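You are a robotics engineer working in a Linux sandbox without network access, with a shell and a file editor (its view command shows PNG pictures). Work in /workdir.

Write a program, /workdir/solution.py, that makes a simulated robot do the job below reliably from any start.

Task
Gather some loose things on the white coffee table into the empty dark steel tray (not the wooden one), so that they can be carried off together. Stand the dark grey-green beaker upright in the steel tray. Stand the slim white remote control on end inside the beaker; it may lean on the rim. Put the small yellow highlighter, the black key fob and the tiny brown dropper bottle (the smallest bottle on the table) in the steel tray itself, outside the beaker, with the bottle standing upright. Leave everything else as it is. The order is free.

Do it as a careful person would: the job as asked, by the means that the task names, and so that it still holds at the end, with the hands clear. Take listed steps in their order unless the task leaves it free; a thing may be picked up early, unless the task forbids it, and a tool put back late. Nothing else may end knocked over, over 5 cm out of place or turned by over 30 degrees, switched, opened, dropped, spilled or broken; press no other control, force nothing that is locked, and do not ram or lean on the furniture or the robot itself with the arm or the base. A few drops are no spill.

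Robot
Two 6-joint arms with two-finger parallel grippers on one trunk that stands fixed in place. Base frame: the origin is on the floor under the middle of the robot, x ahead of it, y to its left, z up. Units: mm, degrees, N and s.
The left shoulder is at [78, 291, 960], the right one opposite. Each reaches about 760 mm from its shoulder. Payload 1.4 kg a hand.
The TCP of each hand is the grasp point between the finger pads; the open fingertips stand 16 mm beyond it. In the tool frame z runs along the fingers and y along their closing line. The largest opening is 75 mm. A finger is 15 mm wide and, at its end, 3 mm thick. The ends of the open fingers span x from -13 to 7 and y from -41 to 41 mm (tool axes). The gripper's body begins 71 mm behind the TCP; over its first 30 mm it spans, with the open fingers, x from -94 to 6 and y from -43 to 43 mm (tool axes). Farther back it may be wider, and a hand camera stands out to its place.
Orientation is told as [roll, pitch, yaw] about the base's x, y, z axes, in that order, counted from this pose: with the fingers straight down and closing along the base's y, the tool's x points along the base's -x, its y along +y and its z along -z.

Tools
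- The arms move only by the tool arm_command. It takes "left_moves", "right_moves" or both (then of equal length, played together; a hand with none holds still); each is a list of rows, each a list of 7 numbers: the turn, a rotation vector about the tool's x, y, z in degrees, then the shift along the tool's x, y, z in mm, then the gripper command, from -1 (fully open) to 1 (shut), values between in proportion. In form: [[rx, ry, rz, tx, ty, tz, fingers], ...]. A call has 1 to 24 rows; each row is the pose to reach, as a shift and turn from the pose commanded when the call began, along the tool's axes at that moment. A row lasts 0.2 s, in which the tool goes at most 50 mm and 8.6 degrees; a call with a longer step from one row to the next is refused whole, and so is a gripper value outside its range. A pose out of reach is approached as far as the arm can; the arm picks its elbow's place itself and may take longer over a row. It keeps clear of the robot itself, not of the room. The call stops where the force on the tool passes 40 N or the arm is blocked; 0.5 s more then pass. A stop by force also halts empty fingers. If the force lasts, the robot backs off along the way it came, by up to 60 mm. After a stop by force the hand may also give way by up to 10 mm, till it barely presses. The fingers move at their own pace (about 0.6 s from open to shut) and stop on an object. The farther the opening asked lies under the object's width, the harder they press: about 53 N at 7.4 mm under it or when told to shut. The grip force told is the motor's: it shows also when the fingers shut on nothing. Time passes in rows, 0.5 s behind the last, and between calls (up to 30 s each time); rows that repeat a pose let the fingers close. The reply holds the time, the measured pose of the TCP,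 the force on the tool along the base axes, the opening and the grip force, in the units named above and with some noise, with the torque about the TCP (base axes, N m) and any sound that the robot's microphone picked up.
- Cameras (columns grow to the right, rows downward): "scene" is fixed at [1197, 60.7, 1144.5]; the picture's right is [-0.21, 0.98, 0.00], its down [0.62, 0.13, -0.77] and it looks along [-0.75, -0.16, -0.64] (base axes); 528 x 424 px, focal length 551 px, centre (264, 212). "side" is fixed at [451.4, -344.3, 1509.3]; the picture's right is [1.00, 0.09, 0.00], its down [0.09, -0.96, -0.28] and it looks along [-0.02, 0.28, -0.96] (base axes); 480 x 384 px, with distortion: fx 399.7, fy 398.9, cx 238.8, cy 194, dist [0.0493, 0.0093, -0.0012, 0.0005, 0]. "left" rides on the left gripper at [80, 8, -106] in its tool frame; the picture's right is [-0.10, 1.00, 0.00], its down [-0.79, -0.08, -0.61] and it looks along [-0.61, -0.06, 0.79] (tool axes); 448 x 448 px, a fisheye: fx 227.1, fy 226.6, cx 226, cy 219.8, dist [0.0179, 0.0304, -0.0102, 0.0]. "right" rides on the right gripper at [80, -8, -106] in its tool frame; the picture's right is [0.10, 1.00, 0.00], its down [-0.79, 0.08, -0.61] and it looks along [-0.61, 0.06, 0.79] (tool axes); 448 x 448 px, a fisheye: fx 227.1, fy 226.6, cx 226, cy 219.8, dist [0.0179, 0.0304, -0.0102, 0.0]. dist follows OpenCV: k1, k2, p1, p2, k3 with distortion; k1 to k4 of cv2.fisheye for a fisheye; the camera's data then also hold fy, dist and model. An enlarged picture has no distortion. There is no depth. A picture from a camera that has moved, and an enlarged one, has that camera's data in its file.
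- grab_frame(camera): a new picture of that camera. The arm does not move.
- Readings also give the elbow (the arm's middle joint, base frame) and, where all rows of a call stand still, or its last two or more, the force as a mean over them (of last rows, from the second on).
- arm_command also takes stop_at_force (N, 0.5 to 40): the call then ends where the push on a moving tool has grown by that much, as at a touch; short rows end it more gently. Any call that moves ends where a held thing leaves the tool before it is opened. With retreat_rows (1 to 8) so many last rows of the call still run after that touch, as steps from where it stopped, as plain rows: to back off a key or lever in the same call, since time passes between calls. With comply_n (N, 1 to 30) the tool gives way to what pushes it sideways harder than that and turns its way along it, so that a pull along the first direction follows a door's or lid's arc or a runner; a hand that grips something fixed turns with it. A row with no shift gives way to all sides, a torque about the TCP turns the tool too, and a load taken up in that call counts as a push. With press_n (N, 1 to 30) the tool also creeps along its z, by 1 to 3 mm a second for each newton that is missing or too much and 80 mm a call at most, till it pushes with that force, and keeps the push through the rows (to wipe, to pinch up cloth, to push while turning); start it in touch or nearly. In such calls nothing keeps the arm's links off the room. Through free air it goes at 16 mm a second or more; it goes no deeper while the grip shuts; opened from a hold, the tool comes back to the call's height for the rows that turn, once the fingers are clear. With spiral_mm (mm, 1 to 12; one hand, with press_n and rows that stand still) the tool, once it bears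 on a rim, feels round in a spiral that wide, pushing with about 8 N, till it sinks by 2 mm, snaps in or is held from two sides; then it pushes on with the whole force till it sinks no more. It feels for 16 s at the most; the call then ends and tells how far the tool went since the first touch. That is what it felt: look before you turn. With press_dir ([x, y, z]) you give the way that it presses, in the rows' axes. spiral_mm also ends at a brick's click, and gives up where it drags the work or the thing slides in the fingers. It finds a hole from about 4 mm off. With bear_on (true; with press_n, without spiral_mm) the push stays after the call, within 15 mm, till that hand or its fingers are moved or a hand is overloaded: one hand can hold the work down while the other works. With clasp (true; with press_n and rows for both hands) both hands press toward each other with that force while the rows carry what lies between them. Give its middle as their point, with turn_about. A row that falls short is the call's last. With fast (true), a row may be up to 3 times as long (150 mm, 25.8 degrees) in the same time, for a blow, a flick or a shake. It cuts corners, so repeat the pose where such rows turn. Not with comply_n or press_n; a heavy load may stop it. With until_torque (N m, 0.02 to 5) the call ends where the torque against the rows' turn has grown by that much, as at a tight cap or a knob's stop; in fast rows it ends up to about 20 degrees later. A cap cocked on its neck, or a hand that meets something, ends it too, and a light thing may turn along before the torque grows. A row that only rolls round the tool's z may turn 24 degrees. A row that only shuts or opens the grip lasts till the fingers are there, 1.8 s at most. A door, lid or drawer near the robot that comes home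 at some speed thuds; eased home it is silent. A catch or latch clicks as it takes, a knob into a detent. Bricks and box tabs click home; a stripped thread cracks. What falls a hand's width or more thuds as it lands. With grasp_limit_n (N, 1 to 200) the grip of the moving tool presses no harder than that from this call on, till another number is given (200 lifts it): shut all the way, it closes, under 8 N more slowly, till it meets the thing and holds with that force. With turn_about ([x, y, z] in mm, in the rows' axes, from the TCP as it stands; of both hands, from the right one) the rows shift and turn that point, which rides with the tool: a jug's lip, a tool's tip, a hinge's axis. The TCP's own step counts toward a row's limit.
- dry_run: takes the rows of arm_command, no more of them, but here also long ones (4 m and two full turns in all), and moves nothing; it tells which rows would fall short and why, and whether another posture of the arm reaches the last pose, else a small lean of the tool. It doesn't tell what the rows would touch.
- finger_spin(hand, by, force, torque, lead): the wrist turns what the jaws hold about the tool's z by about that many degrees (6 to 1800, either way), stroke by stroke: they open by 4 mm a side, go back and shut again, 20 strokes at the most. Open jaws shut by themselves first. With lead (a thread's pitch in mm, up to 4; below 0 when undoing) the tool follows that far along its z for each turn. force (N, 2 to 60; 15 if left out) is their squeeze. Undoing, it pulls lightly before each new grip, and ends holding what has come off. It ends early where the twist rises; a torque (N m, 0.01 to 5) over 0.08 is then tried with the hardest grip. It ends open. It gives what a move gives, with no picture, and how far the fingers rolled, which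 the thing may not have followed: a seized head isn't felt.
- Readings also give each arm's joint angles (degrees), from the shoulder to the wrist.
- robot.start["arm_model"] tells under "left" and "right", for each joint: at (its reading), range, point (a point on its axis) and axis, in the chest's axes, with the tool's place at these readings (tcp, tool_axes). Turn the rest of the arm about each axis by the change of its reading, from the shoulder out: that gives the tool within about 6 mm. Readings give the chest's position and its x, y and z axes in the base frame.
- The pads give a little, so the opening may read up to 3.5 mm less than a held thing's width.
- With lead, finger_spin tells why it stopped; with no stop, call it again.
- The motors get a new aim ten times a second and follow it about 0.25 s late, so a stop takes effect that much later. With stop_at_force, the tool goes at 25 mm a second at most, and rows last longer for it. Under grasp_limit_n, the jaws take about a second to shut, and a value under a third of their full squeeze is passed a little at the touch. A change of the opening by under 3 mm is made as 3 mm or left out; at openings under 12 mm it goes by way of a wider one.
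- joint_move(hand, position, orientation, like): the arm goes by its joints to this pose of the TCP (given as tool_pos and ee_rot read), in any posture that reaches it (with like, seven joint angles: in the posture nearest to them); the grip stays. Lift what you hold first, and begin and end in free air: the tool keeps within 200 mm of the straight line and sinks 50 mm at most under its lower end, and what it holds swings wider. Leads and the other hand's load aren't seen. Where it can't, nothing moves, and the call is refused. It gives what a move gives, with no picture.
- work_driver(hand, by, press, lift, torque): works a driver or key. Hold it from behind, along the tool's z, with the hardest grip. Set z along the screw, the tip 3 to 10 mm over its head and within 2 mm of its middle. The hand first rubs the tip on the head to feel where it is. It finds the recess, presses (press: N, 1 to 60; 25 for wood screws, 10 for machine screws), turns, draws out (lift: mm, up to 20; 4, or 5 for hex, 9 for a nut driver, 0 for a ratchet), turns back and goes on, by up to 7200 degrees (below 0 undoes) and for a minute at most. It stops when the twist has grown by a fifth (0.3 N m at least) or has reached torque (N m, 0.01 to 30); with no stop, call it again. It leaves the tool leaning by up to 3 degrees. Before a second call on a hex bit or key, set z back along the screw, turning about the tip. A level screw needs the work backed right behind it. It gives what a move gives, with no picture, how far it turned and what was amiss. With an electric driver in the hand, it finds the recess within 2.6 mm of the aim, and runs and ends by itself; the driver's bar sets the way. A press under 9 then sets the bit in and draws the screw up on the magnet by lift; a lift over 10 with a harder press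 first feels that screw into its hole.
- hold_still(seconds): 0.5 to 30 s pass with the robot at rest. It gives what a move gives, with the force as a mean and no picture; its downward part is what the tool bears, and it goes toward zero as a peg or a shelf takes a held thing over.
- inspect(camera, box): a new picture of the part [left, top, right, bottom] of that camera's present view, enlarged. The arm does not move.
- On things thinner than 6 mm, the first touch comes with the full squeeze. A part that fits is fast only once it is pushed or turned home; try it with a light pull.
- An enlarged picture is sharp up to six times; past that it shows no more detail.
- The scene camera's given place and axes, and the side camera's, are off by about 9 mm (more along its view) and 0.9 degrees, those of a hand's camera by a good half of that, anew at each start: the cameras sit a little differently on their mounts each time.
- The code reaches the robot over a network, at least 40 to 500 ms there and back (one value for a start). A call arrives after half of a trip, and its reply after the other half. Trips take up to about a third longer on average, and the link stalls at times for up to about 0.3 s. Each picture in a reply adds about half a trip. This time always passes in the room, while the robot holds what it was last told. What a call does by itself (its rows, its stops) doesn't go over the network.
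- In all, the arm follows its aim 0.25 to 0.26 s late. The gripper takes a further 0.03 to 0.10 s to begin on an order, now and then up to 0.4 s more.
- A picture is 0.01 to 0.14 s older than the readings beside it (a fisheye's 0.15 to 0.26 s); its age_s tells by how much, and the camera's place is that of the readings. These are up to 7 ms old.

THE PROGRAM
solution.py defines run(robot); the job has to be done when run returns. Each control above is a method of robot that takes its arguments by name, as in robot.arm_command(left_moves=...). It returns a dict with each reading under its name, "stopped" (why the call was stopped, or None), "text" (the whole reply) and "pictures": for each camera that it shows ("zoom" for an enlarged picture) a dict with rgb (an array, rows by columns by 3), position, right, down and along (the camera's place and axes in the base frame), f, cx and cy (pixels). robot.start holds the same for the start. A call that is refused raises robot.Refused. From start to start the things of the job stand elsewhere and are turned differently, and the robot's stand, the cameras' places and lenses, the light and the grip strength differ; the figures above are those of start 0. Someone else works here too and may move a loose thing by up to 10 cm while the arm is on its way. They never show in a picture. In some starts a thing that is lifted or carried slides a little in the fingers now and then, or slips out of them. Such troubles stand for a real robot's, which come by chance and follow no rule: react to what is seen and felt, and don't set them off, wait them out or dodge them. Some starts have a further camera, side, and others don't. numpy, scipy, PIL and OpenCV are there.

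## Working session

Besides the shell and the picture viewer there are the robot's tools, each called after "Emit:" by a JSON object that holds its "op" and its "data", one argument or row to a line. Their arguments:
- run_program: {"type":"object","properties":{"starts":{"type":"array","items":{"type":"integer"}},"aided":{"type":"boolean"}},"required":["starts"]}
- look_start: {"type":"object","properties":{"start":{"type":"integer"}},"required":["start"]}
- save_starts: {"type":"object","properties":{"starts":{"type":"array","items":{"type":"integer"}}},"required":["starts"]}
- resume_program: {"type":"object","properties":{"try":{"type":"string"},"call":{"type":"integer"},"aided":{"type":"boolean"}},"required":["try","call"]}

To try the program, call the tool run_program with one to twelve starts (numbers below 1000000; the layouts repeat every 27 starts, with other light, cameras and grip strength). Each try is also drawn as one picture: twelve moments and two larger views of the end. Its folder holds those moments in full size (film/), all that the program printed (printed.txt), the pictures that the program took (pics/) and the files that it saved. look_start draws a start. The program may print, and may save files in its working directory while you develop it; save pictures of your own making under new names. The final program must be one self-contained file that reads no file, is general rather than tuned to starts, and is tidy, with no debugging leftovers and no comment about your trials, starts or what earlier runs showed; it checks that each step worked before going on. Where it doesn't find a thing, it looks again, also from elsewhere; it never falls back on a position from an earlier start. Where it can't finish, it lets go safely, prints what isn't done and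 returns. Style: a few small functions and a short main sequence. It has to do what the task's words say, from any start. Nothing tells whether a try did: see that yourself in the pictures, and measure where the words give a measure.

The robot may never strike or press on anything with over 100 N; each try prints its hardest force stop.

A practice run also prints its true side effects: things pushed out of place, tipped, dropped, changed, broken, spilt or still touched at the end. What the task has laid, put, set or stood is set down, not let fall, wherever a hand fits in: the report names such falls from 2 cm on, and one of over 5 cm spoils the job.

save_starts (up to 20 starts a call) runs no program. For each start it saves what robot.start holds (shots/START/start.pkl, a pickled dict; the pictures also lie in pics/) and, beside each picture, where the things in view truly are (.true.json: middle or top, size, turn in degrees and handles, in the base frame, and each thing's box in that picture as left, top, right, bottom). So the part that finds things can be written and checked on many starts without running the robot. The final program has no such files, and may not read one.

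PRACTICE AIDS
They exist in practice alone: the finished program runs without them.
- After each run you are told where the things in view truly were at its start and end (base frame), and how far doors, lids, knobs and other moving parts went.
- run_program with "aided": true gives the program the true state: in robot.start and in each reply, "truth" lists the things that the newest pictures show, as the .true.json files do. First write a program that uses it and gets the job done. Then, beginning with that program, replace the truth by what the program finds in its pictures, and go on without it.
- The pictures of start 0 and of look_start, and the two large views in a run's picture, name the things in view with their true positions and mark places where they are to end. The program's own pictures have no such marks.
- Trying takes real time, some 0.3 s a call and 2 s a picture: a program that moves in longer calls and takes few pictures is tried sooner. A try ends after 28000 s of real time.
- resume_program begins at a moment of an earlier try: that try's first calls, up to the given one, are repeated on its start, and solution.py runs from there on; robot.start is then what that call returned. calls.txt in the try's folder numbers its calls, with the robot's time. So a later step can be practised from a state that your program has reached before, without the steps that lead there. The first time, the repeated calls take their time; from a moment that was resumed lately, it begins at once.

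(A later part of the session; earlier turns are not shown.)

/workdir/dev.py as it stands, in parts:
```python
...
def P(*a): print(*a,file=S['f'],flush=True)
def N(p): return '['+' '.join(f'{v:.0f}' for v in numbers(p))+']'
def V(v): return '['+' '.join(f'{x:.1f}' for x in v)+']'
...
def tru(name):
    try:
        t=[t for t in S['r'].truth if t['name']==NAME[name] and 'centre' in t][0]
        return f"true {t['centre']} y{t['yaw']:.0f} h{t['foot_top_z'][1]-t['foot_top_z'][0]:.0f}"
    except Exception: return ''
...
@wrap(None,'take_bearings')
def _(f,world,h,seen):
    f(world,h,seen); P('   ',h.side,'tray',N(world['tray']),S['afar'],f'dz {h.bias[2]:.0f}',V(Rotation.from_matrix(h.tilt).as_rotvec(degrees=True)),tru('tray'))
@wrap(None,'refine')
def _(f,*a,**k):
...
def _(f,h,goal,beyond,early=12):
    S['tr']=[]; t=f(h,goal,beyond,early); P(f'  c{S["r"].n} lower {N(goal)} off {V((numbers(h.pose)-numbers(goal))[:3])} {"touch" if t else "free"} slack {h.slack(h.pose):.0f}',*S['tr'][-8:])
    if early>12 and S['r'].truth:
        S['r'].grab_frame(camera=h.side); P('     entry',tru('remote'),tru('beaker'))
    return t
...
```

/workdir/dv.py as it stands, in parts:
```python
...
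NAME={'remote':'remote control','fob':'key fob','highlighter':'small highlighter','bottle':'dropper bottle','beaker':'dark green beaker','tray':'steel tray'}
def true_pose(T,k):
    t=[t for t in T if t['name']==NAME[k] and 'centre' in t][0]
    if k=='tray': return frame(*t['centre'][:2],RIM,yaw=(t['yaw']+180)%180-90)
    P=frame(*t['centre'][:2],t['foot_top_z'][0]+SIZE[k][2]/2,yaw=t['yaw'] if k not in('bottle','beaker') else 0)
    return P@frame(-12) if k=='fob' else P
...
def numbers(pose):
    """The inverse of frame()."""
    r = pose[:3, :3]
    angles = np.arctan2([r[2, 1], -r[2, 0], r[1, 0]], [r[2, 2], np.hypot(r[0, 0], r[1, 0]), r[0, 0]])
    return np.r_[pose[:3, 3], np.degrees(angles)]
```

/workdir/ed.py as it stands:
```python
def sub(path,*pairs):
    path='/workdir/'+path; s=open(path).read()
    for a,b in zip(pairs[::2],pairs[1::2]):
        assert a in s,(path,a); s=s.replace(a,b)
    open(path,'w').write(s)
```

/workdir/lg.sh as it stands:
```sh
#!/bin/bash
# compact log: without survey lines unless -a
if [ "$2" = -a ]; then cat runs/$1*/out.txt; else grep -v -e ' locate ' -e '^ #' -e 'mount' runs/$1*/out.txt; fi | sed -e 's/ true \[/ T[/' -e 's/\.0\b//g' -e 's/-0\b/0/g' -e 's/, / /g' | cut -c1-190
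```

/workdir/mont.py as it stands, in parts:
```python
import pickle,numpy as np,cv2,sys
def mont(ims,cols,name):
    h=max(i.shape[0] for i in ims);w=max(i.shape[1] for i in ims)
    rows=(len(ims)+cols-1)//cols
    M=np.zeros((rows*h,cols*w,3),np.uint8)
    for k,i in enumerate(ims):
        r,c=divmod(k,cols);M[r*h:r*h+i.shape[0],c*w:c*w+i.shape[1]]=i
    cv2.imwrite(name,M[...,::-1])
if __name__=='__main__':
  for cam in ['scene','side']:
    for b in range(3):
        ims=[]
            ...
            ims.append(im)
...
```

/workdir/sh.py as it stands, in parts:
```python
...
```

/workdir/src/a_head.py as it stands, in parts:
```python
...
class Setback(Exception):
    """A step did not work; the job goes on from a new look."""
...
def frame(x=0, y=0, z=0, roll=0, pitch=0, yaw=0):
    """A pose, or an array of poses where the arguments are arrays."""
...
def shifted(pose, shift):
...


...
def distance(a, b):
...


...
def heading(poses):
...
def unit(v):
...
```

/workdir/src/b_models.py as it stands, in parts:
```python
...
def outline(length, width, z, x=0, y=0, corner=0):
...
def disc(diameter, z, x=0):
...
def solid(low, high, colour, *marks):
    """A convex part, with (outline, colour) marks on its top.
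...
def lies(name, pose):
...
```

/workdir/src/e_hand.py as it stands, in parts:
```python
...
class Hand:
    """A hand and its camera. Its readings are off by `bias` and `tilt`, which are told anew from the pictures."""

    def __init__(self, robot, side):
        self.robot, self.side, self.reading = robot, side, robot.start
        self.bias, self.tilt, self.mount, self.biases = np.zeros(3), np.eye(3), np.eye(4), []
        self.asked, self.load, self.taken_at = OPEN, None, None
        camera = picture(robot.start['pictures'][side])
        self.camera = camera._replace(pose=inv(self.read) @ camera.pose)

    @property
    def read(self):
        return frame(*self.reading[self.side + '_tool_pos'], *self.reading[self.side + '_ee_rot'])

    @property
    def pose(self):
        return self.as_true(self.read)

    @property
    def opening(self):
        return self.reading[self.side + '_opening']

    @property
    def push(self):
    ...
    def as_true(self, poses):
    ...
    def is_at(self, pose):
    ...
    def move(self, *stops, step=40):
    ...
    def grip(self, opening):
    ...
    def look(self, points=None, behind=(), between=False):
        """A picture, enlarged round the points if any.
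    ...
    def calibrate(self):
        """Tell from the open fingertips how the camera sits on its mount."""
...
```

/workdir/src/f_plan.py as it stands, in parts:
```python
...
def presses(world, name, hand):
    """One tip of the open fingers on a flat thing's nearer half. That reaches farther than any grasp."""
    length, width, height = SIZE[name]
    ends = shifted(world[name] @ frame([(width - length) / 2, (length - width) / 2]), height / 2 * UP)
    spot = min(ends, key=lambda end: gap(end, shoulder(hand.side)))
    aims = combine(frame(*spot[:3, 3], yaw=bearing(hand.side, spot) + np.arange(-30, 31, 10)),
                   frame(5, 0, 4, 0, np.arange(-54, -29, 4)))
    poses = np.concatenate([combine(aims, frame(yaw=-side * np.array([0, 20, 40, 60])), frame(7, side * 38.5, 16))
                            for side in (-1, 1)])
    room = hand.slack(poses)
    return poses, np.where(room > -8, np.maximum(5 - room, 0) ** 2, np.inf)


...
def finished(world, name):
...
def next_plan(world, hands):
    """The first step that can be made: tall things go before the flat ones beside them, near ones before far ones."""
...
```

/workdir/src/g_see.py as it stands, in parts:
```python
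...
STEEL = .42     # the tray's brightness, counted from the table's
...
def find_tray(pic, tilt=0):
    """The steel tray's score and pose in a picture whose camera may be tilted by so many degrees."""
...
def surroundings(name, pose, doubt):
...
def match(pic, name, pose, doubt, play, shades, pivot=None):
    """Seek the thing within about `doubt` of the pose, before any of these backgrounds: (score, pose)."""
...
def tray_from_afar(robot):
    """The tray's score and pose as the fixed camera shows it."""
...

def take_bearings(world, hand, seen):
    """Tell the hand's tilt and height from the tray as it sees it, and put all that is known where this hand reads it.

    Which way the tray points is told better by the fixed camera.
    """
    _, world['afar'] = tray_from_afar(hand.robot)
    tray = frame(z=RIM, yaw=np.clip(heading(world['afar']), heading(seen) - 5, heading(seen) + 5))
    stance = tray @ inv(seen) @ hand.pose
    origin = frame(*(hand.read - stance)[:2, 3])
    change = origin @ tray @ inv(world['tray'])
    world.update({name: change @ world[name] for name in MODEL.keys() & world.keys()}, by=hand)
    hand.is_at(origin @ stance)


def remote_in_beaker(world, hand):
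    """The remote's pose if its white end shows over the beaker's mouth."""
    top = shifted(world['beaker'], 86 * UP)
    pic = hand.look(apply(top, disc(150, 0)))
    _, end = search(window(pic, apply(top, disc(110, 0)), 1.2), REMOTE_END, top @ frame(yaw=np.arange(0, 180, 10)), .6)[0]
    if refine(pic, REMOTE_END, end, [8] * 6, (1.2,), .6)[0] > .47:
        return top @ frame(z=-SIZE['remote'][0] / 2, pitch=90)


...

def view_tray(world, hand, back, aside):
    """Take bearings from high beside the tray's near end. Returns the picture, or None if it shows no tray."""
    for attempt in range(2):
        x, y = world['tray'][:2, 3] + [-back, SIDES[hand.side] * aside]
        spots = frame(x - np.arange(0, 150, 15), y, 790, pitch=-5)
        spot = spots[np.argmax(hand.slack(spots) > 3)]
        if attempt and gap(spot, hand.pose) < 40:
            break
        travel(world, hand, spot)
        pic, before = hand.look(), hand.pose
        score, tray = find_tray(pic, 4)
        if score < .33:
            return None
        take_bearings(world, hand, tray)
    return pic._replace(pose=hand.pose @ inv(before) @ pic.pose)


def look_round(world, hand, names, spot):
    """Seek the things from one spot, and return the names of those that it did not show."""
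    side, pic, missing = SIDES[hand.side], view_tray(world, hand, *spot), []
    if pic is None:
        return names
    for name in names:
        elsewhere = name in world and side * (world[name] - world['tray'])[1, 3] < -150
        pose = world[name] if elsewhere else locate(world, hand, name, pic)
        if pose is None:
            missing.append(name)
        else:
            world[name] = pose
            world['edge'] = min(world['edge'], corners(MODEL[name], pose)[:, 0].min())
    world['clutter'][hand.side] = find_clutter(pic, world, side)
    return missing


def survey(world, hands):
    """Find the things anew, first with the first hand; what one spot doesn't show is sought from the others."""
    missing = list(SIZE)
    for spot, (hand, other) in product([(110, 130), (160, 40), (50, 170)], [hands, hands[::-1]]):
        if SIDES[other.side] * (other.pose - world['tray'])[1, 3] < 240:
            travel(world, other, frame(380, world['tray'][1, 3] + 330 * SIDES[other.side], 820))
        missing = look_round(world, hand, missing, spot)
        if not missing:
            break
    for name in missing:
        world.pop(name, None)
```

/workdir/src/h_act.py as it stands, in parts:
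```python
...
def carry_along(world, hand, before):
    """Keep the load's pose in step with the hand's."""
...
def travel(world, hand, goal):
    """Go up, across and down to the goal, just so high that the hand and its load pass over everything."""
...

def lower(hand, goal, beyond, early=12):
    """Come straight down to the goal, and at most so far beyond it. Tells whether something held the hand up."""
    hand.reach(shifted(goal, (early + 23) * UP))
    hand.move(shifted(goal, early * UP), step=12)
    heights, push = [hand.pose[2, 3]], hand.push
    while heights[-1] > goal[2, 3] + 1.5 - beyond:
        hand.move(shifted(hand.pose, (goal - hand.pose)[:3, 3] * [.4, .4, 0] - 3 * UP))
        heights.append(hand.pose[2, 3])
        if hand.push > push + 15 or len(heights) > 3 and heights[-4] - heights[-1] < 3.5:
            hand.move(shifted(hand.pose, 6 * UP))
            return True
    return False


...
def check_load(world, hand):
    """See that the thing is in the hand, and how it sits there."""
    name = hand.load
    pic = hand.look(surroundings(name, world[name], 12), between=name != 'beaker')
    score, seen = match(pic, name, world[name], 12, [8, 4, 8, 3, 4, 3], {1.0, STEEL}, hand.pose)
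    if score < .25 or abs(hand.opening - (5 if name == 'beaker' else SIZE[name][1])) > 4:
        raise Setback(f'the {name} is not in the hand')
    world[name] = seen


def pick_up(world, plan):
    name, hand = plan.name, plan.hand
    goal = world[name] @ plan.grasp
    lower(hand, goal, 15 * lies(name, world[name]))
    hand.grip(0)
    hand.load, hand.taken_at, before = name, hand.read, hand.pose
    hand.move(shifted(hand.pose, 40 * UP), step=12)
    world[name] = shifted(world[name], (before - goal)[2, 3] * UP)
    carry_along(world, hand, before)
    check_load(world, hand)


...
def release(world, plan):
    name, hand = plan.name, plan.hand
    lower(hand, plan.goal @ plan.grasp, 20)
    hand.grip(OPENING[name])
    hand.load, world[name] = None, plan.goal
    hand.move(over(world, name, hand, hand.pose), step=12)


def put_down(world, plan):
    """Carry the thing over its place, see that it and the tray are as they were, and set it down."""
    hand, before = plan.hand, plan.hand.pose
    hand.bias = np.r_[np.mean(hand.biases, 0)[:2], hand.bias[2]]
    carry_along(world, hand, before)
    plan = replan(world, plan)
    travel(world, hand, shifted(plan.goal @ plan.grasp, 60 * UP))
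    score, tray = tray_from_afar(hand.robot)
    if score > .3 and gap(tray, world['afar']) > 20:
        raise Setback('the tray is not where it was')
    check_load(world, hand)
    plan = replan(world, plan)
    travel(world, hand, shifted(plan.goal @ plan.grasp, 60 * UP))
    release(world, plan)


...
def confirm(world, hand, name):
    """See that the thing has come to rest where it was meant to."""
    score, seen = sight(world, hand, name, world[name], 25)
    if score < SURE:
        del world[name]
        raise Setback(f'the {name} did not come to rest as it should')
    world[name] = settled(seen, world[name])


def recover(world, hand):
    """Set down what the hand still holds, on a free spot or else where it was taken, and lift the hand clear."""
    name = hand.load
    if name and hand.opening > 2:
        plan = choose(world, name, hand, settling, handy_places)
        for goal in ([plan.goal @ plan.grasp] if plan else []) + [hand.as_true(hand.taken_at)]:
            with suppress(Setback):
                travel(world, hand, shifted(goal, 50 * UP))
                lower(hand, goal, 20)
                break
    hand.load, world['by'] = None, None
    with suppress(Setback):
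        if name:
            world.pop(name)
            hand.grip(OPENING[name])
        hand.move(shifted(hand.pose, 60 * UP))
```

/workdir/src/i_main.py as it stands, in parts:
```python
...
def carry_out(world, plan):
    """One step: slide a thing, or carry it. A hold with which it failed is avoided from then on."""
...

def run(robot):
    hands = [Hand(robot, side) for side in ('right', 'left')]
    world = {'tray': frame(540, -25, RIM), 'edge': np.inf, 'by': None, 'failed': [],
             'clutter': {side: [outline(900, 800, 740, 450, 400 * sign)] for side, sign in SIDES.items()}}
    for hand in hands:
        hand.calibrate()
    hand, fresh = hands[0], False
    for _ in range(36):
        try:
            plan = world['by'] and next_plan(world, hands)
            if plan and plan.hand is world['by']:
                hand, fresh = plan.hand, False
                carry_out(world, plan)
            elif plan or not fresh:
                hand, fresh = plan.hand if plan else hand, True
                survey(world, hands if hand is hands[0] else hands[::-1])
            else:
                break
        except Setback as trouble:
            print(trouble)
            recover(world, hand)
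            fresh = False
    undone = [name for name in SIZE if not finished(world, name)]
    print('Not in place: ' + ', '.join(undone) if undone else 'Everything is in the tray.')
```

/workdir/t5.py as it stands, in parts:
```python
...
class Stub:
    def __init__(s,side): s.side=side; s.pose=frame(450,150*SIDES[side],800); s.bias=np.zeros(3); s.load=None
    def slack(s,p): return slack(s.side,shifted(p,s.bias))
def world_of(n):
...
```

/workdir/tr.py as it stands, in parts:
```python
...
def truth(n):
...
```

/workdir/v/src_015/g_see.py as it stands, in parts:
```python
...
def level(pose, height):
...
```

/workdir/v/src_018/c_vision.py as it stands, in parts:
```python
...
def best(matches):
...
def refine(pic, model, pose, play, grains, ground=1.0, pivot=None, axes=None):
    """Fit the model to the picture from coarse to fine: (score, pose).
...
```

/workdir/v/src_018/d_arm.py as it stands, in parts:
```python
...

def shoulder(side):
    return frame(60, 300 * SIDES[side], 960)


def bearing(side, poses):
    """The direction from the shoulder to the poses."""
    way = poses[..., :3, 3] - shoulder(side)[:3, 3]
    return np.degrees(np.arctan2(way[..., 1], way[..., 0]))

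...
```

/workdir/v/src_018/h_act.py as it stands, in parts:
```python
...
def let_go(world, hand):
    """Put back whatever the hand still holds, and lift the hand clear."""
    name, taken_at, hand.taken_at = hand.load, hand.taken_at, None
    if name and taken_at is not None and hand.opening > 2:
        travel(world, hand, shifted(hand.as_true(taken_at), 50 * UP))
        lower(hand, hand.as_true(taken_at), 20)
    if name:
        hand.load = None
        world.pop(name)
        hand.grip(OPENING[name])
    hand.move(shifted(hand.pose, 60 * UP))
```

```bash
cd /workdir && python3 sh.py 019_start64 32 34 35 13 15 33 && ./lg.sh 019_start54 | grep -v -e afar | cut -c1-170 | sed -n 8,40p
```

```text
   replan cost 6 hand [461 -26 460 -1 -33 -14] thing [469 -28 464 0 0 1] bias [4 -6.5 -2]
  c89 lower [461 -26 460 -1 -33 -14] off [3.9 -4.1 10.5] touch slack 13 -8/7 -18/2 -23/5 -1/4 0/1 -1/12 1/-4
  #21 c93 confirm bott 0.55 [477 -19 474 -2 -3 1] d[8.6 9.3 9.2 -2 -2.8 0] T[483 -6 463] y-91 h68
c93 t247 PLAN left highlighter tray_places cost 24 from [408 227 442 0 -35 -32] to [434 -69 446 0 -35 -20]
  #22 c98 approach high 0.75 [432 214 436 1 1 -31] d[1.1 1.5 5.2 1.5 0.4 0.6] T[440 208 431] y-33 h12
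  c109 lower [408 226 442 0 -35 -31] off [1.2 0.1 2.6] touch slack 17 -22/6 -3/5 -3/3 -3/3 -2/7 0/17 0/19 1/6
  #23 c113 check_load high 0.44 [421 216 461 3 5 -27] in[15 -2 -24 -1 36 0]>[15 2 -26 7 39 6] op 21.1 T[430 212 459] y-32 h15
   replan cost 6 hand [443 -78 447 -4 -39 -22] thing [469 -88 437 0 0 -20] bias [4.3 -6 3.2]
  #25 c118 check_load high 0.44 [462 -84 499 -2 2 -24] in[15 2 -26 7 39 6]>[10 1 -18 0 41 0] op 21.1 T[485 -77 487] y-25 h15
   replan cost 9 hand [440 -72 446 -1 -41 -19] thing [459 -78 438 0 0 -20] bias [4.3 -6 3.2]
  c126 lower [440 -72 446 -1 -41 -19] off [4 -2.7 10.7] touch slack 7 -25/7 -22/7 -3/6 0/6 0/9 1/-9
  #26 c130 confirm high 0.70 [478 -85 444 -5 9 -20] d[19.2 -7.2 9.1 -1.9 10.2 0.4] T[488 -72 435] y-22 h12
c130 t317 PLAN left fob nearer_places cost 8 from [601 163 461 0 -42 2] to [421 193 461 0 -42 2]
  #27 c136 approach fob 0.64 [612 137 439 -1 2 40] d[-4.3 0.3 6.3 -2 1 -2.4] T[632 144 432] y42 h15
  c154 lower [601 164 461 0 -42 2] off [3.7 0.6 -5.5] touch slack 5 -3/5 -3/7 -3/10 -2/8 -1/7 -1/11 0/7 1/-9
  #28 c158 confirm fob 0.56 [426 168 430 1 1 43] d[-10.1 1.2 -2.8 0.1 1.4 2.3] T[440 176 432] y42 h15
c158 t370 PLAN left fob tray_places cost 30 from [407 150 442 0 -35 43] to [498 -31 446 0 -35 -40]
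  #29 c165 approach fob 0.70 [427 163 426 3 0 42] d[0.7 -5.2 -6.5 2.6 2.3 0.4] T[440 176 432] y42 h15
  c175 lower [406 150 442 0 -40 42] off [0.7 0.9 2.9] touch slack 18 -22/6 -2/6 -4/3 -3/3 -2/9 0/15 0/15 0/1
  #30 c179 check_load fob 0.60 [419 179 457 3 12 50] in[14 -3 -25 0 42 1]>[10 3 -32 9 52 11] op 33.6 T[432 183 461] y40 h17
   replan cost 15 hand [520 -25 467 -10 -40 0] thing [549 -27 449 -6 13 -1] bias [2.8 -7.2 3]
  #32 c184 check_load fob 0.63 [546 -26 509 -8 13 -1] in[10 3 -33 10 52 12]>[10 3 -31 8 52 12] op 33.4 T[564 -20 508] y-9 h20
   replan cost 12 hand [522 -23 466 -16 -40 4] thing [549 -27 449 -12 13 -2] bias [2.8 -7.2 3]
  c194 lower [522 -23 466 -16 -40 4] off [2.8 -1 5.3] touch slack 7 -25/8 -23/6 -3/5 -3/5 -2/10 0/7 0/11 2/-8
  #33 c198 confirm fob 0.22 [560 -57 416 -14 0 -21] d[11 -29.3 -20.5 -14.4 0.3 -21.4] T[567 -26 436] y-12 h15
>> the fob did not come to rest as it should
c229 t549 PLAN right beaker tray_places cost 6 from [589 -296 525 -6 -35 4] to [595 -98 529 -6 -35 63]
  #44 c234 approach beak 0.68 [596 -346 480 1 -1 0] d[2.5 -10.6 0.9 0.7 0.5 0] T[598 -347 479] y-148 h108
  c245 lower [589 -296 525 -6 -35 3] off [1.2 0.3 0.6] free slack 22 -10/5 -15/7 -26/5 -1/4 -3/2 -4/3 -3/7
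  #45 c249 check_load beak 0.49 [573 -335 499 -1 2 3] in[-26 -35 -42 5 35 0]>[-27 -33 -40 7 34 4] op 5.3 T[575 -346 498] y-152 h113
   replan cost 2 hand [607 -85 529 -5 -34 43] thing [631 -114 483 0 0 43] bias [1.2 -5.3 3.6]
  #47 c255 check_load beak 0.49 [632 -114 544 0 0 43] in[-27 -34 -40 7 34 4]>[-27 -34 -40 6 34 4] op 5.3 T[633 -130 543] y-112 h113
   replan cost 2 hand [607 -85 529 -5 -34 43] thing [631 -114 483 0 0 43] bias [1.2 -5.3 3.6]
```

View /workdir/v/a.jpg

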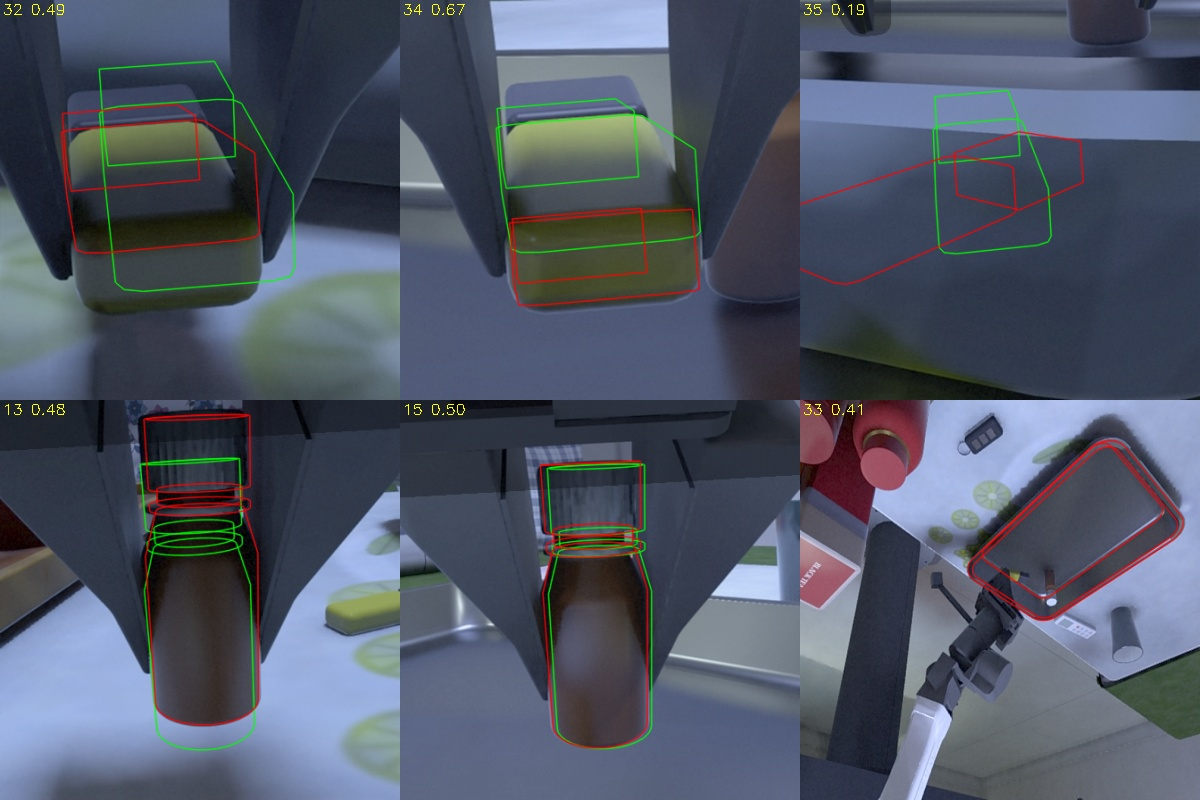

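Emit:
{"op": "save_starts", "data": {
  "starts": [54,55,56,57,58,59,81,82,83,84,108,109,110,111,1000,1001]
}}

```text
shots/54: start.pkl, pics/000_scene.true.json, pics/000_right.true.json, pics/000_left.true.json, pics/000_side.true.json
shots/55: start.pkl, pics/000_scene.true.json, pics/000_right.true.json, pics/000_left.true.json, pics/000_side.true.json
shots/56: start.pkl, pics/000_scene.true.json, pics/000_right.true.json, pics/000_left.true.json, pics/000_side.true.json
shots/57: start.pkl, pics/000_scene.true.json, pics/000_right.true.json, pics/000_left.true.json, pics/000_side.true.json
shots/58: start.pkl, pics/000_scene.true.json, pics/000_right.true.json, pics/000_left.true.json, pics/000_side.true.json
shots/59: start.pkl, pics/000_scene.true.json, pics/000_right.true.json, pics/000_left.true.json, pics/000_side.true.json
shots/81: start.pkl, pics/000_scene.true.json, pics/000_right.true.json, pics/000_left.true.json, pics/000_side.true.json
shots/82: start.pkl, pics/000_scene.true.json, pics/000_right.true.json, pics/000_left.true.json, pics/000_side.true.json
shots/83: start.pkl, pics/000_scene.true.json, pics/000_right.true.json, pics/000_left.true.json, pics/000_side.true.json
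shots/84: start.pkl, pics/000_scene.true.json, pics/000_right.true.json, pics/000_left.true.json, pics/000_side.true.json
shots/108: start.pkl, pics/000_scene.true.json, pics/000_right.true.json, pics/000_left.true.json, pics/000_side.true.json
shots/109: start.pkl, pics/000_scene.true.json, pics/000_right.true.json, pics/000_left.true.json, pics/000_side.true.json
shots/110: start.pkl, pics/000_scene.true.json, pics/000_right.true.json, pics/000_left.true.json, pics/000_side.true.json
shots/111: start.pkl, pics/000_scene.true.json, pics/000_right.true.json, pics/000_left.true.json, pics/000_side.true.json
shots/1000: start.pkl, pics/000_scene.true.json, pics/000_right.true.json, pics/000_left.true.json, pics/000_side.true.json
shots/1001: start.pkl, pics/000_scene.true.json, pics/000_right.true.json, pics/000_left.true.json, pics/000_side.true.json
```

```bash
cd /workdir && python3 - <<'E'
from dv import *
from tr import truth
for n in (54,55,56,57,58,59,81,82,83,84,108,109,110,111,1000,1001):
    a,b=[list(truth(k).values()) for k in (n%27,n)]
    print(n,[(k[:3],numbers(true_pose(a,k))[[0,1,5]].round().tolist(),numbers(true_pose(b,k))[[0,1,5]].round().tolist()) for k in NAME if distance(true_pose(a,k),true_pose(b,k))>1])
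for n in (10,12,8): print(n,[(k[:3],true_pose(list(truth(n).values()),k)[:2,3].round().tolist()) for k in NAME])
print([true_pose(list(truth(n).values()),'beaker')[:2,3].astype(int).tolist() for n in range(27)])
E
grep -h "locate beak" runs/019_start6[46]/out.txt | head -4
```

```text
54 []
55 []
56 []
57 []
58 []
59 []
81 []
82 []
83 []
84 []
108 []
109 []
110 []
111 []
1000 []
1001 []
10 [('rem', [429.0, -389.0]), ('fob', [630.0, 159.0]), ('hig', [463.0, 97.0]), ('bot', [380.0, 140.0]), ('bea', [543.0, -451.0]), ('tra', [608.0, -119.0])]
12 [('rem', [476.0, -260.0]), ('fob', [621.0, 152.0]), ('hig', [519.0, 212.0]), ('bot', [430.0, 190.0]), ('bea', [552.0, -378.0]), ('tra', [589.0, -57.0])]
8 [('rem', [394.0, -374.0]), ('fob', [468.0, 135.0]), ('hig', [541.0, 236.0]), ('bot', [380.0, 190.0]), ('bea', [531.0, -340.0]), ('tra', [596.0, -60.0])]
[[598, -347], [557, -343], [533, -295], [548, -248], [527, -297], [582, -278], [616, -190], [601, -285], [531, -340], [507, -287], [543, -451], [667, -262], [552, -378], [660, -266], [651, -245], [577, -373], [616, -445], [658, -367], [588, -259], [528, -288], [637, -360], [552, -312], [615, -319], [621, -264], [585, -223], [607, -324], [629, -247]]
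  #2 c17 locate beak 0.84 [544 -445 475 -0 0 -0] d[1.7 -2.6 -4.3 -0.1 0.4 -0.0] true [543.0, -451.0, 479.0] y116 h108
  #18 c89 locate beak 0.85 [545 -447 474 -0 0 -0] d[3.2 -3.2 -5.4 -0.2 0.1 -0.0] true [543.0, -451.0, 479.0] y116 h108
  #43 c245 locate beak 0.84 [544 -445 472 -0 0 -0] d[1.5 -3.0 -6.7 -0.1 0.3 -0.0] true [543.0, -451.0, 479.0] y116 h108
  #52 c275 locate beak 0.84 [545 -445 472 0 0 -0] d[1.7 -2.3 -7.1 0.0 0.0 -0.0] true [543.0, -451.0, 479.0] y116 h108
```

```bash
cd /workdir && python3 - <<'E'
import re
from ed import sub
sub('src/d_arm.py','''def shoulder(side):
    return frame(60, 300 * SIDES[side], 960)


def bearing(side, poses):
    """The direction from the shoulder to the poses."""
    way = poses[..., :3, 3] - shoulder(side)[:3, 3]
''','''def shoulder(side):
    return frame(60, 300 * SIDES[side], 960)


def bearing(hand, poses):
    """The direction from the hand's shoulder to the poses."""
    way = (poses - hand.shoulder)[..., :3, 3]
''')
sub('src/e_hand.py','''    @property
    def opening(self):''','''    @property
    def shoulder(self):
        return self.as_true(shoulder(self.side))

    @property
    def opening(self):''')
for f in ('src/f_plan.py','src/h_act.py'):
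    s=open(f).read().replace('shoulder(hand.side)','hand.shoulder').replace('bearing(hand.side,','bearing(hand,'); open(f,'w').write(s)
s=open('src/g_see.py').read()
a=s.index('def take_bearings'); b=s.index('def remote_in_beaker')
s=s[:a]+s[b:]
a=s.index('def view_tray'); b=s.index('def look_round')
s=s[:a]+'''def take_bearings(world, hand, back, aside):
    """Look down from beside the tray's near end, and tell from the tray where the hand truly is.

    Returns the picture, or None if it shows no tray. The fixed camera tells where the tray is, unless it is far out.
    """
    x, y = world['tray'][:2, 3] + [-back, SIDES[hand.side] * aside]
    spots = frame(x - np.arange(0, 150, 15), y, 790, pitch=-5)
    travel(world, hand, spots[np.argmax(hand.slack(spots) > 3)])
    pic = hand.look()
    score, seen = find_tray(pic, 4)
    if score < .33:
        return None
    _, tray = tray_from_afar(hand.robot)
    world['tray'] = tray if gap(tray, seen) < 120 and abs(heading(tray) - heading(seen)) < 9 else level(seen, RIM)
    hand.is_at(world['tray'] @ inv(seen) @ hand.pose)
    return pic._replace(pose=world['tray'] @ inv(seen) @ pic.pose)


'''+s[b:]
s=s.replace('view_tray(world, hand, *spot)','take_bearings(world, hand, *spot)')
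s=s.replace('''        if SIDES[other.side] * (other.pose - world['tray'])[1, 3] < 240:
            travel(world, other, frame(380, world['tray'][1, 3] + 330 * SIDES[other.side], 820))
''','''        make_way(world, other)
''')
s=s.replace('''        if not missing:
            break
''','''        if not missing and other.biases:
            break
''')
open('src/g_see.py','w').write(s)
sub('src/h_act.py','''def lower(''','''def make_way(world, hand):
    """Take an idle hand up and away from the tray."""
    side = SIDES[hand.side]
    if side * (hand.pose - world['tray'])[1, 3] < 240 or hand.pose[2, 3] < 640:
        travel(world, hand, frame(380, world['tray'][1, 3] + 330 * side, 820))


def lower(''',
'''    """See that the thing is in the hand, and how it sits there."""
    name = hand.load
    pic = hand.look(surroundings(name, world[name], 12), between=name != 'beaker')
    score, seen = match(pic, name, world[name], 12, [8, 4, 8, 3, 4, 3], {1.0, STEEL}, hand.pose)
    if score < .25 or abs(hand.opening - (5 if name == 'beaker' else SIZE[name][1])) > 4:
        raise Setback(f'the {name} is not in the hand')
    world[name] = seen
''','''    """Feel that the thing is in the hand and see how it sits there, unless it is flat and shows only its end."""
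    name, pose = hand.load, world[hand.load]
    if abs(hand.opening - (5 if name == 'beaker' else SIZE[name][1])) > 4:
        raise Setback(f'the {name} is not in the hand')
    if name not in FLAT or unit((inv(pose) @ hand.pose @ hand.camera.pose)[:3, 3])[2] > .6:
        pic = hand.look(surroundings(name, pose, 12), between=name != 'beaker')
        score, seen = match(pic, name, pose, 12, [8, 4, 8, 3, 4, 3], {1.0, STEEL}, hand.pose)
        if score < .25:
            raise Setback(f'the {name} does not sit in the hand as it should')
        world[name] = seen
''',
'''    goal = world[name] @ plan.grasp
    lower(hand, goal, 15 * lies(name, world[name]))
    hand.grip(0)
    hand.load, hand.taken_at, before = name, hand.read, hand.pose
    hand.move(shifted(hand.pose, 40 * UP), step=12)
    world[name] = shifted(world[name], (before - goal)[2, 3] * UP)
    carry_along(world, hand, before)
''','''    lower(hand, world[name] @ plan.grasp, 15 * lies(name, world[name]))
    hand.grip(0)
    hand.load, hand.taken_at = name, hand.read
    hand.move(shifted(hand.pose, 40 * UP), step=12)
    world[name] = hand.pose @ inv(plan.grasp)
''',
'''    lower(hand, plan.goal @ plan.grasp, 20)
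''','''    lower(hand, plan.goal @ plan.grasp, 20, early=20)
''',
"gap(tray, world['afar']) > 20","gap(tray, world['tray']) > 20",
'''    """See that the thing has come to rest where it was meant to."""
''','''    """See, from above the tray's wall, that the thing has come to rest where it was meant to."""
    hand.move(shifted(hand.pose, 70 * UP))
''',
"    hand.load, world['by'] = None, None\n","    hand.load = None\n")
s=open('src/i_main.py').read()
s=s[:s.index('def run(')]+'''def run(robot):
    hands = [Hand(robot, side) for side in ('right', 'left')]
    world = {'tray': tray_from_afar(robot)[1], 'edge': np.inf, 'failed': [],
             'clutter': {side: [outline(900, 800, 740, 450, 400 * sign)] for side, sign in SIDES.items()}}
    for hand in hands:
        hand.calibrate()
    plan = None
    for _ in range(24):
        try:
            plan = plan and next_plan(world, hands)
            if not plan:
                survey(world, hands)
                plan = next_plan(world, hands)
            if not plan:
                break
            hands.sort(key=lambda hand: hand is not plan.hand)
            make_way(world, hands[1])
            carry_out(world, plan)
        except Setback as trouble:
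            print(trouble)
            recover(world, hands[0])
            plan = None
    undone = [name for name in SIZE if not finished(world, name)]
    print('Not in place: ' + ', '.join(undone) if undone else 'Everything is in the tray.')
'''
open('src/i_main.py','w').write(s)
sub('dev.py','''def _(f,world,h,seen):
    f(world,h,seen); P('   ',h.side,'tray',N(world['tray']),S['afar'],f'dz {h.bias[2]:.0f}',V(Rotation.from_matrix(h.tilt).as_rotvec(degrees=True)),tru('tray'))
''','''def _(f,world,h,*a):
    p=f(world,h,*a); P('   ',h.side,S['afar'],'bias',V(h.bias),V(Rotation.from_matrix(h.tilt).as_rotvec(degrees=True)),tru('tray')); return p
''',"if early>12 and","if early>30 and")
sub('t5.py',"    def slack(s,p)","    shoulder=property(lambda s: shifted(shoulder(s.side),-s.bias))\n    def slack(s,p)")
E
grep -n "shoulder(" src/*.py; python3 -m pyflakes --version 2>/dev/null; ./build.sh v/sol.py && python3 -c "import ast;ast.parse(open('v/sol.py').read())" && wc v/sol.py
```

```text
src/d_arm.py:6:def shoulder(side):
src/d_arm.py:19:    wrist = apply(poses, [WRIST])[..., 0, :] - shoulder(side)[:3, 3]
src/e_hand.py:37:    def shoulder(self):
src/e_hand.py:38:        return self.as_true(shoulder(self.side))
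src/f_plan.py:260:    flat = sorted({'highlighter', 'fob'} & world.keys(), key=lambda name: gap(world[name], shoulder('left')))
 1155  6941 53874 v/sol.py
```

```bash
cd /workdir && for n in 66 62; do ./lg.sh 019_start$n | grep -e PLAN -e '>>' -e '!!' -e 'end' -e entry -e lower | sed -e 's/ slack.*//' -e 's/from .* to/to/' | cut -c1-120; done
```

```text
c49 t141 PLAN left bottle tray_places cost 9 to [503 20 466 0 -30 -20]
  c61 lower [419 195 462 0 -30 -15] off [0.4 0.3 -1.2] free
  c81 lower [484 22 456 -1 -34 -24] off [4.5 -3.3 12.3] touch
c113 t302 PLAN left highlighter tray_places cost 44 to [448 12 449 8 -5 -126]
  c126 lower [511 214 445 8 -5 -70] off [1.5 0.9 4.7] touch
  c146 lower [460 -48 456 25 -20 -109] off [3.2 -3.7 7.5] touch
c150 t383 PLAN left fob nearer_places cost 10 to [464 260 477 37 -36 -57]
  c177 lower [614 180 477 37 -36 -57] off [2.9 0.1 -3.8] touch
c181 t452 PLAN left fob tray_places cost 42 to [449 -7 450 8 -15 -107]
c215 t556 PLAN left fob tray_places cost 41 to [449 -4 450 8 -15 -107]
  c236 lower [487 212 446 8 -15 -13] off [0.2 0.5 0.1] touch
  c257 lower [448 2 460 14 -8 -106] off [3.8 -3.8 0.8] touch
c279 t712 PLAN right beaker tray_places cost 6 to [580 -76 530 -6 -30 58]
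  c292 lower [546 -328 526 -6 -30 3] off [0 0.2 0.6] free
  c314 lower [583 -72 530 -4 -29 53] off [2.7 1.5 1.2] touch
c318 t822 PLAN right remote handy_places cost 11 to [443 -373 442 0 -5 80]
  c337 lower [470 -250 442 0 -5 -10] off [1.9 0.2 -1.3] touch
  c360 lower [445 -372 442 2 -5 -100] off [0.8 0.8 -1.2] touch
c364 t911 PLAN right remote in_beaker cost 4 to [609 -97 552 0 -75 30]
  c388 lower [434 -423 442 0 15 -100] off [0.6 0.6 1.7] touch
  c428 lower [610 -97 635 -8 -74 39] off [1 0.3 0.2] free
     entry T[621 -105 584] y125 h137 true [618 -106 483] y-64 h108
  c440 lower [610 -97 555 -8 -74 39] off [1.9 0.6 -1.9] touch
  #76 c455 remote end 0.71 T[624 -105 501] y-1 h135
>> Everything is in the tray.
end c461 t1174 cpu145 {'hold_still': 200 'inspect': 64 'arm_command': 700 'grab_frame': 59}
c41 t143 PLAN left bottle tray_places cost 9 to [500 3 466 0 -30 -39]
  c54 lower [367 190 462 0 -30 0] off [0.5 0.4 0.4] free
  c71 lower [492 2 458 -1 -35 -38] off [4.6 -2.4 11.1] touch
c75 t240 PLAN left fob tray_places cost 34 to [460 -61 449 -11 -44 -11]
  c92 lower [435 134 441 0 -45 0] off [0.2 0.8 1.6] touch
  c117 lower [459 -62 461 13 -35 -95] off [3.2 -3.3 0.7] touch
c121 t348 PLAN left highlighter tray_places cost 25 to [440 10 446 0 -30 21]
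  c144 lower [516 220 442 0 -30 40] off [2 0.1 0.8] touch
  c168 lower [439 10 446 0 -31 20] off [3 -2.3 0.6] touch
c189 t524 PLAN right beaker tray_places cost 7 to [580 -134 530 6 -30 -22]
  c206 lower [521 -372 526 6 -30 -3] off [0.1 0.1 0.4] free
  c230 lower [566 -124 530 4 -28 -20] off [2.3 1.5 3.3] touch
c234 t646 PLAN right remote handy_places cost 6 to [390 -367 441 0 5 80]
  c253 lower [389 -366 441 0 5 23] off [1.4 0.2 2.2] touch
  c273 lower [389 -369 442 2 5 80] off [1.8 0.1 0.6] touch
c277 t767 PLAN right remote in_beaker cost 4 to [572 -89 551 0 -80 0]
  c291 lower [396 -317 442 0 10 80] off [0.9 0.3 3.4] touch
  c327 lower [576 -88 635 8 -77 -1] off [1.1 0.7 1.4] free
     entry T[592 -95 582] y-66 h136 true [584 -90 483] y-120 h108
  c338 lower [576 -88 555 8 -77 -1] off [0.1 0.8 1.3] touch
  #53 c354 remote end 0.71 T[591 -92 501] y-16 h135
>> Everything is in the tray.
end c360 t1000 cpu101 {'hold_still': 157 'inspect': 59 'arm_command': 637 'grab_frame': 38}
```

```bash
cd /workdir && grep -h -e "approach bott" -e "check_load bott" runs/019_start*/out.txt | cut -c1-120 | sed 's/\.0\b//g'; python3 sh.py 019_start64 12 21 019_start62 $(grep "approach bott" runs/019_start62/out.txt | head -1 | awk '{print substr($1,2)}')
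```

```text
  #16 c53 approach bott 0.59 [438 128 463 3 7 -0] d[16.9 -12.9 2 3.1 7.1 -0.2] true [430, 140, 459] y-90 h68
  #17 c57 approach bott 0.62 [414 141 468 1 5 -0] d[-8.1 -0.2 7.7 1.4 4.7 -0.1] true [430, 140, 459] y-90 h68
  #18 c72 check_load bott 0.55 [413 144 498 2 3 -5] in[5 1 -4 9 29 17]>[8 -0 1 7 31 12] op 26.4 true [419, 144, 490.
  #20 c78 check_load bott 0.49 [471 -29 525 1 2 0] in[8 -0 1 7 31 12]>[9 -0 -1 11 32 18] op 26.2 true [476, -15, 514
  #12 c45 approach bott 0.62 [383 187 455 0 4 -0] d[10.5 -3.3 -5.8 0 4.3 -0.1] true [380, 190, 459] y-90 h68
  #13 c58 check_load bott 0.50 [364 194 501 1 5 -1] in[4 -0 -4 0 30 -0]>[7 -0 4 -0 34 -1] op 27 true [372, 194, 49
  #15 c63 check_load bott 0.50 [496 -1 525 -0 1 -41] in[7 -0 4 -0 34 -1]>[7 -0 4 -1 35 -2] op 27 true [501, 7, 513
  #12 c46 approach bott 0.62 [380 128 455 -1 3 -0] d[8.8 1.7 -5.4 -0.9 3.4 -0.1] true [380, 140, 459] y-90 h68
  #13 c60 check_load bott 0.48 [359 132 501 2 1 4] in[4 0 -4 -10 34 -18]>[6 -1 7 -6 34 -13] op 26 true [369, 146, 
  #15 c65 check_load bott 0.50 [468 -71 526 -1 -5 -42] in[6 -1 7 -6 34 -13]>[5 1 8 1 32 1] op 26 true [479, -52, 5
  #21 c100 approach bott 0.64 [471 -24 466 -2 5 -38] d[4.1 16.6 1.9 1.6 4.7 0.3] true [480, -46, 463] y-147 h68
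  #22 c112 check_load bott 0.39 [461 -45 492 -1 1 -37] in[3 -1 -4 -14 4 -75]>[6 0 -4 -14 4 -75] op 27.2 true [467, -47
  #24 c117 check_load bott 0.50 [495 -180 523 -0 1 -69] in[6 0 -4 -14 4 -75]>[7 -0 -6 -14 6 -71] op 27 true [494, -1
  #15 c54 approach bott 0.57 [433 185 453 2 5 -0] d[8.9 -8 -7.7 1.6 4.6 -0.2] true [430, 190, 459] y-90 h68
  #16 c65 check_load bott 0.54 [408 197 501 1 2 -5] in[5 0 -4 9 29 17]>[7 -0 8 7 29 12] op 26.2 true [417, 194, 489.
  #18 c71 check_load bott 0.51 [493 17 523 1 4 -4] in[7 -0 8 7 29 12]>[9 -1 4 12 32 19] op 26.2 true [496, 24, 510
```

View /workdir/v/a.jpg

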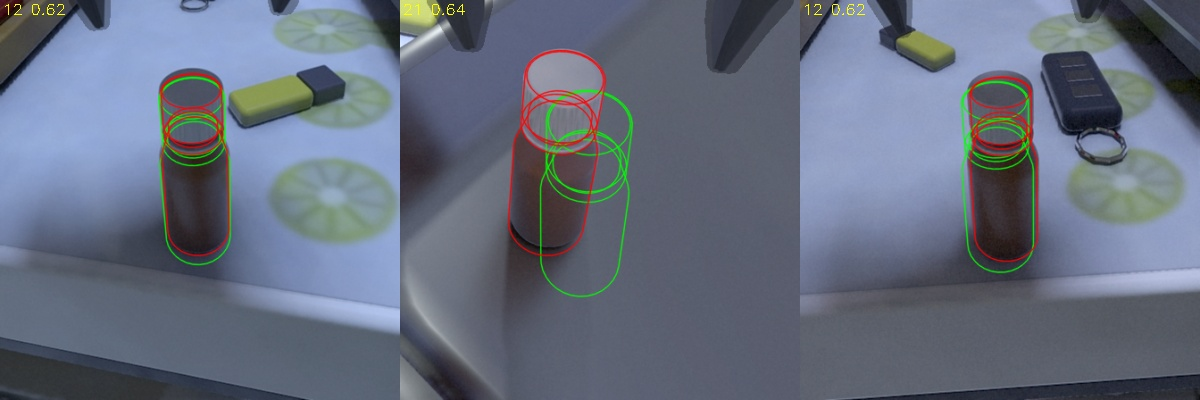

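```bash
cd /workdir && cat > t30.py <<'E'
from dv import *
import dv
E=[e for d in sorted(glob.glob('runs/01[89]_*')) for e in pickle.load(open(d+'/log.pkl','rb')) if e.get('name')=='bottle' and e['score']>.3]
body=MODEL['bottle'][:3]
def cap(side,top): return body+[solid(disc(24,20),disc(24,35.5),(side,)*3,*([(disc(23,35.5),(top,)*3)] if top else []))]
V={'old':(cap(.68,1),2),'flat':(cap(.68,None),2),'.55/.7':(cap(.55,.7),2),'old0':(cap(.68,1),0),'flat0':(cap(.68,None),0),'.55/.7 0':(cap(.55,.7),0)}
for k in list(V)[int(sys.argv[1])::2]:
    m,pl=V[k]; MODEL['bottle']=m; R={}
    for e in E:
        if e['kind']=='locate' and len(R.get('locate',[]))>15: continue
        play=list(e['play']); 
        if e['kind']!='check_load': play[3]=play[4]=pl
        elif not pl: continue
        pic=Picture(*e['pic']); p0=e['fit'] if e['kind']=='check_load' else level(e['fit'],e['fit'][2,3])
        s,p=best(refine(pic,m,p0,play,(1.2,.6),sh,level(p0,p0[2,3])) for sh in e['shades'])
        R.setdefault(e['kind'],[]).append([100*s,distance(p,pic.pose)-distance(e['fit'],pic.pose)])
    print(k,*[f'{a} {np.mean(v,0)} min {np.min(v,0)[0]:.0f} sd {np.std(v,0)[1]:.1f}' for a,v in R.items()],flush=True)
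E
python3 t30.py 0 > v/1.txt & python3 t30.py 1 > v/2.txt; wait; cat v/1.txt v/2.txt
```

```text
old locate [63.  -1.4] min 58 sd 1.7 approach [60.5 -1.3] min 44 sd 2.5 check_load [49.2 -0.1] min 34 sd 0.7 confirm [57.5 -0.4] min 51 sd 1.0
.55/.7 locate [59.4 -1.9] min 53 sd 3.6 approach [61.4 -2.7] min 48 sd 2.3 check_load [50.5  0.2] min 36 sd 0.7 confirm [56.4 -0.4] min 49 sd 1.5
flat0 locate [50.5  2.5] min 48 sd 5.3 approach [56.6 -7.3] min 45 sd 5.3 confirm [54.2  1.6] min 48 sd 2.1
flat locate [54.2 -0.4] min 50 sd 3.3 approach [61.4 -2.5] min 47 sd 2.8 check_load [50.5  0.2] min 37 sd 0.9 confirm [56.   0.7] min 49 sd 1.9
old0 locate [58.  -0.7] min 54 sd 3.2 approach [54.7 -7.2] min 39 sd 5.0 confirm [55.9  0.9] min 48 sd 1.6
.55/.7 0 locate [54.2  1.4] min 50 sd 3.7 approach [56.3 -7.5] min 43 sd 5.6 confirm [54.7  0.9] min 48 sd 1.7
```

```bash
cd /workdir && python3 - <<'E'
from ed import sub
sub('src/h_act.py',"hand.bias = np.r_[np.mean(hand.biases, 0)[:2], hand.bias[2]]","hand.bias = np.mean(hand.biases, 0)")
E
python3 t5.py 10 16 37 43
```

```text
10: Lbot:tray(16) Rbot:corn(5) Lhig:tray(28) Lfob:near(8) Rhig:near(14) Lfob:tray(36) Rbea:tray(7) Rrem:in_b(11)  OK 4
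16: Lbot:tray(8) Lhig:tray(34) Lfob:near(9) Lfob:tray(44) Rbea:tray(6) Rrem:hand(7) Rrem:in_b(5)  OK 3
37: Lbot:tray(20) Rbot:corn(6) Lhig:tray(61) Lfob:near(42) Lfob:hand(6) Lfob:hand(4) Lfob:hand(4) Lfob:hand(4) Lfob:hand(4) Lfob:hand(4) Lfob:hand(4) Lfob:hand(4) Lfob:hand(4) Lfob:hand(4)  FAIL 12
43: Lbot:tray(8) Lhig:tray(34) Lfob:near(9) Lfob:tray(45) Rbea:tray(7) Rrem:hand(7) Rrem:in_b(5)  OK 3
```

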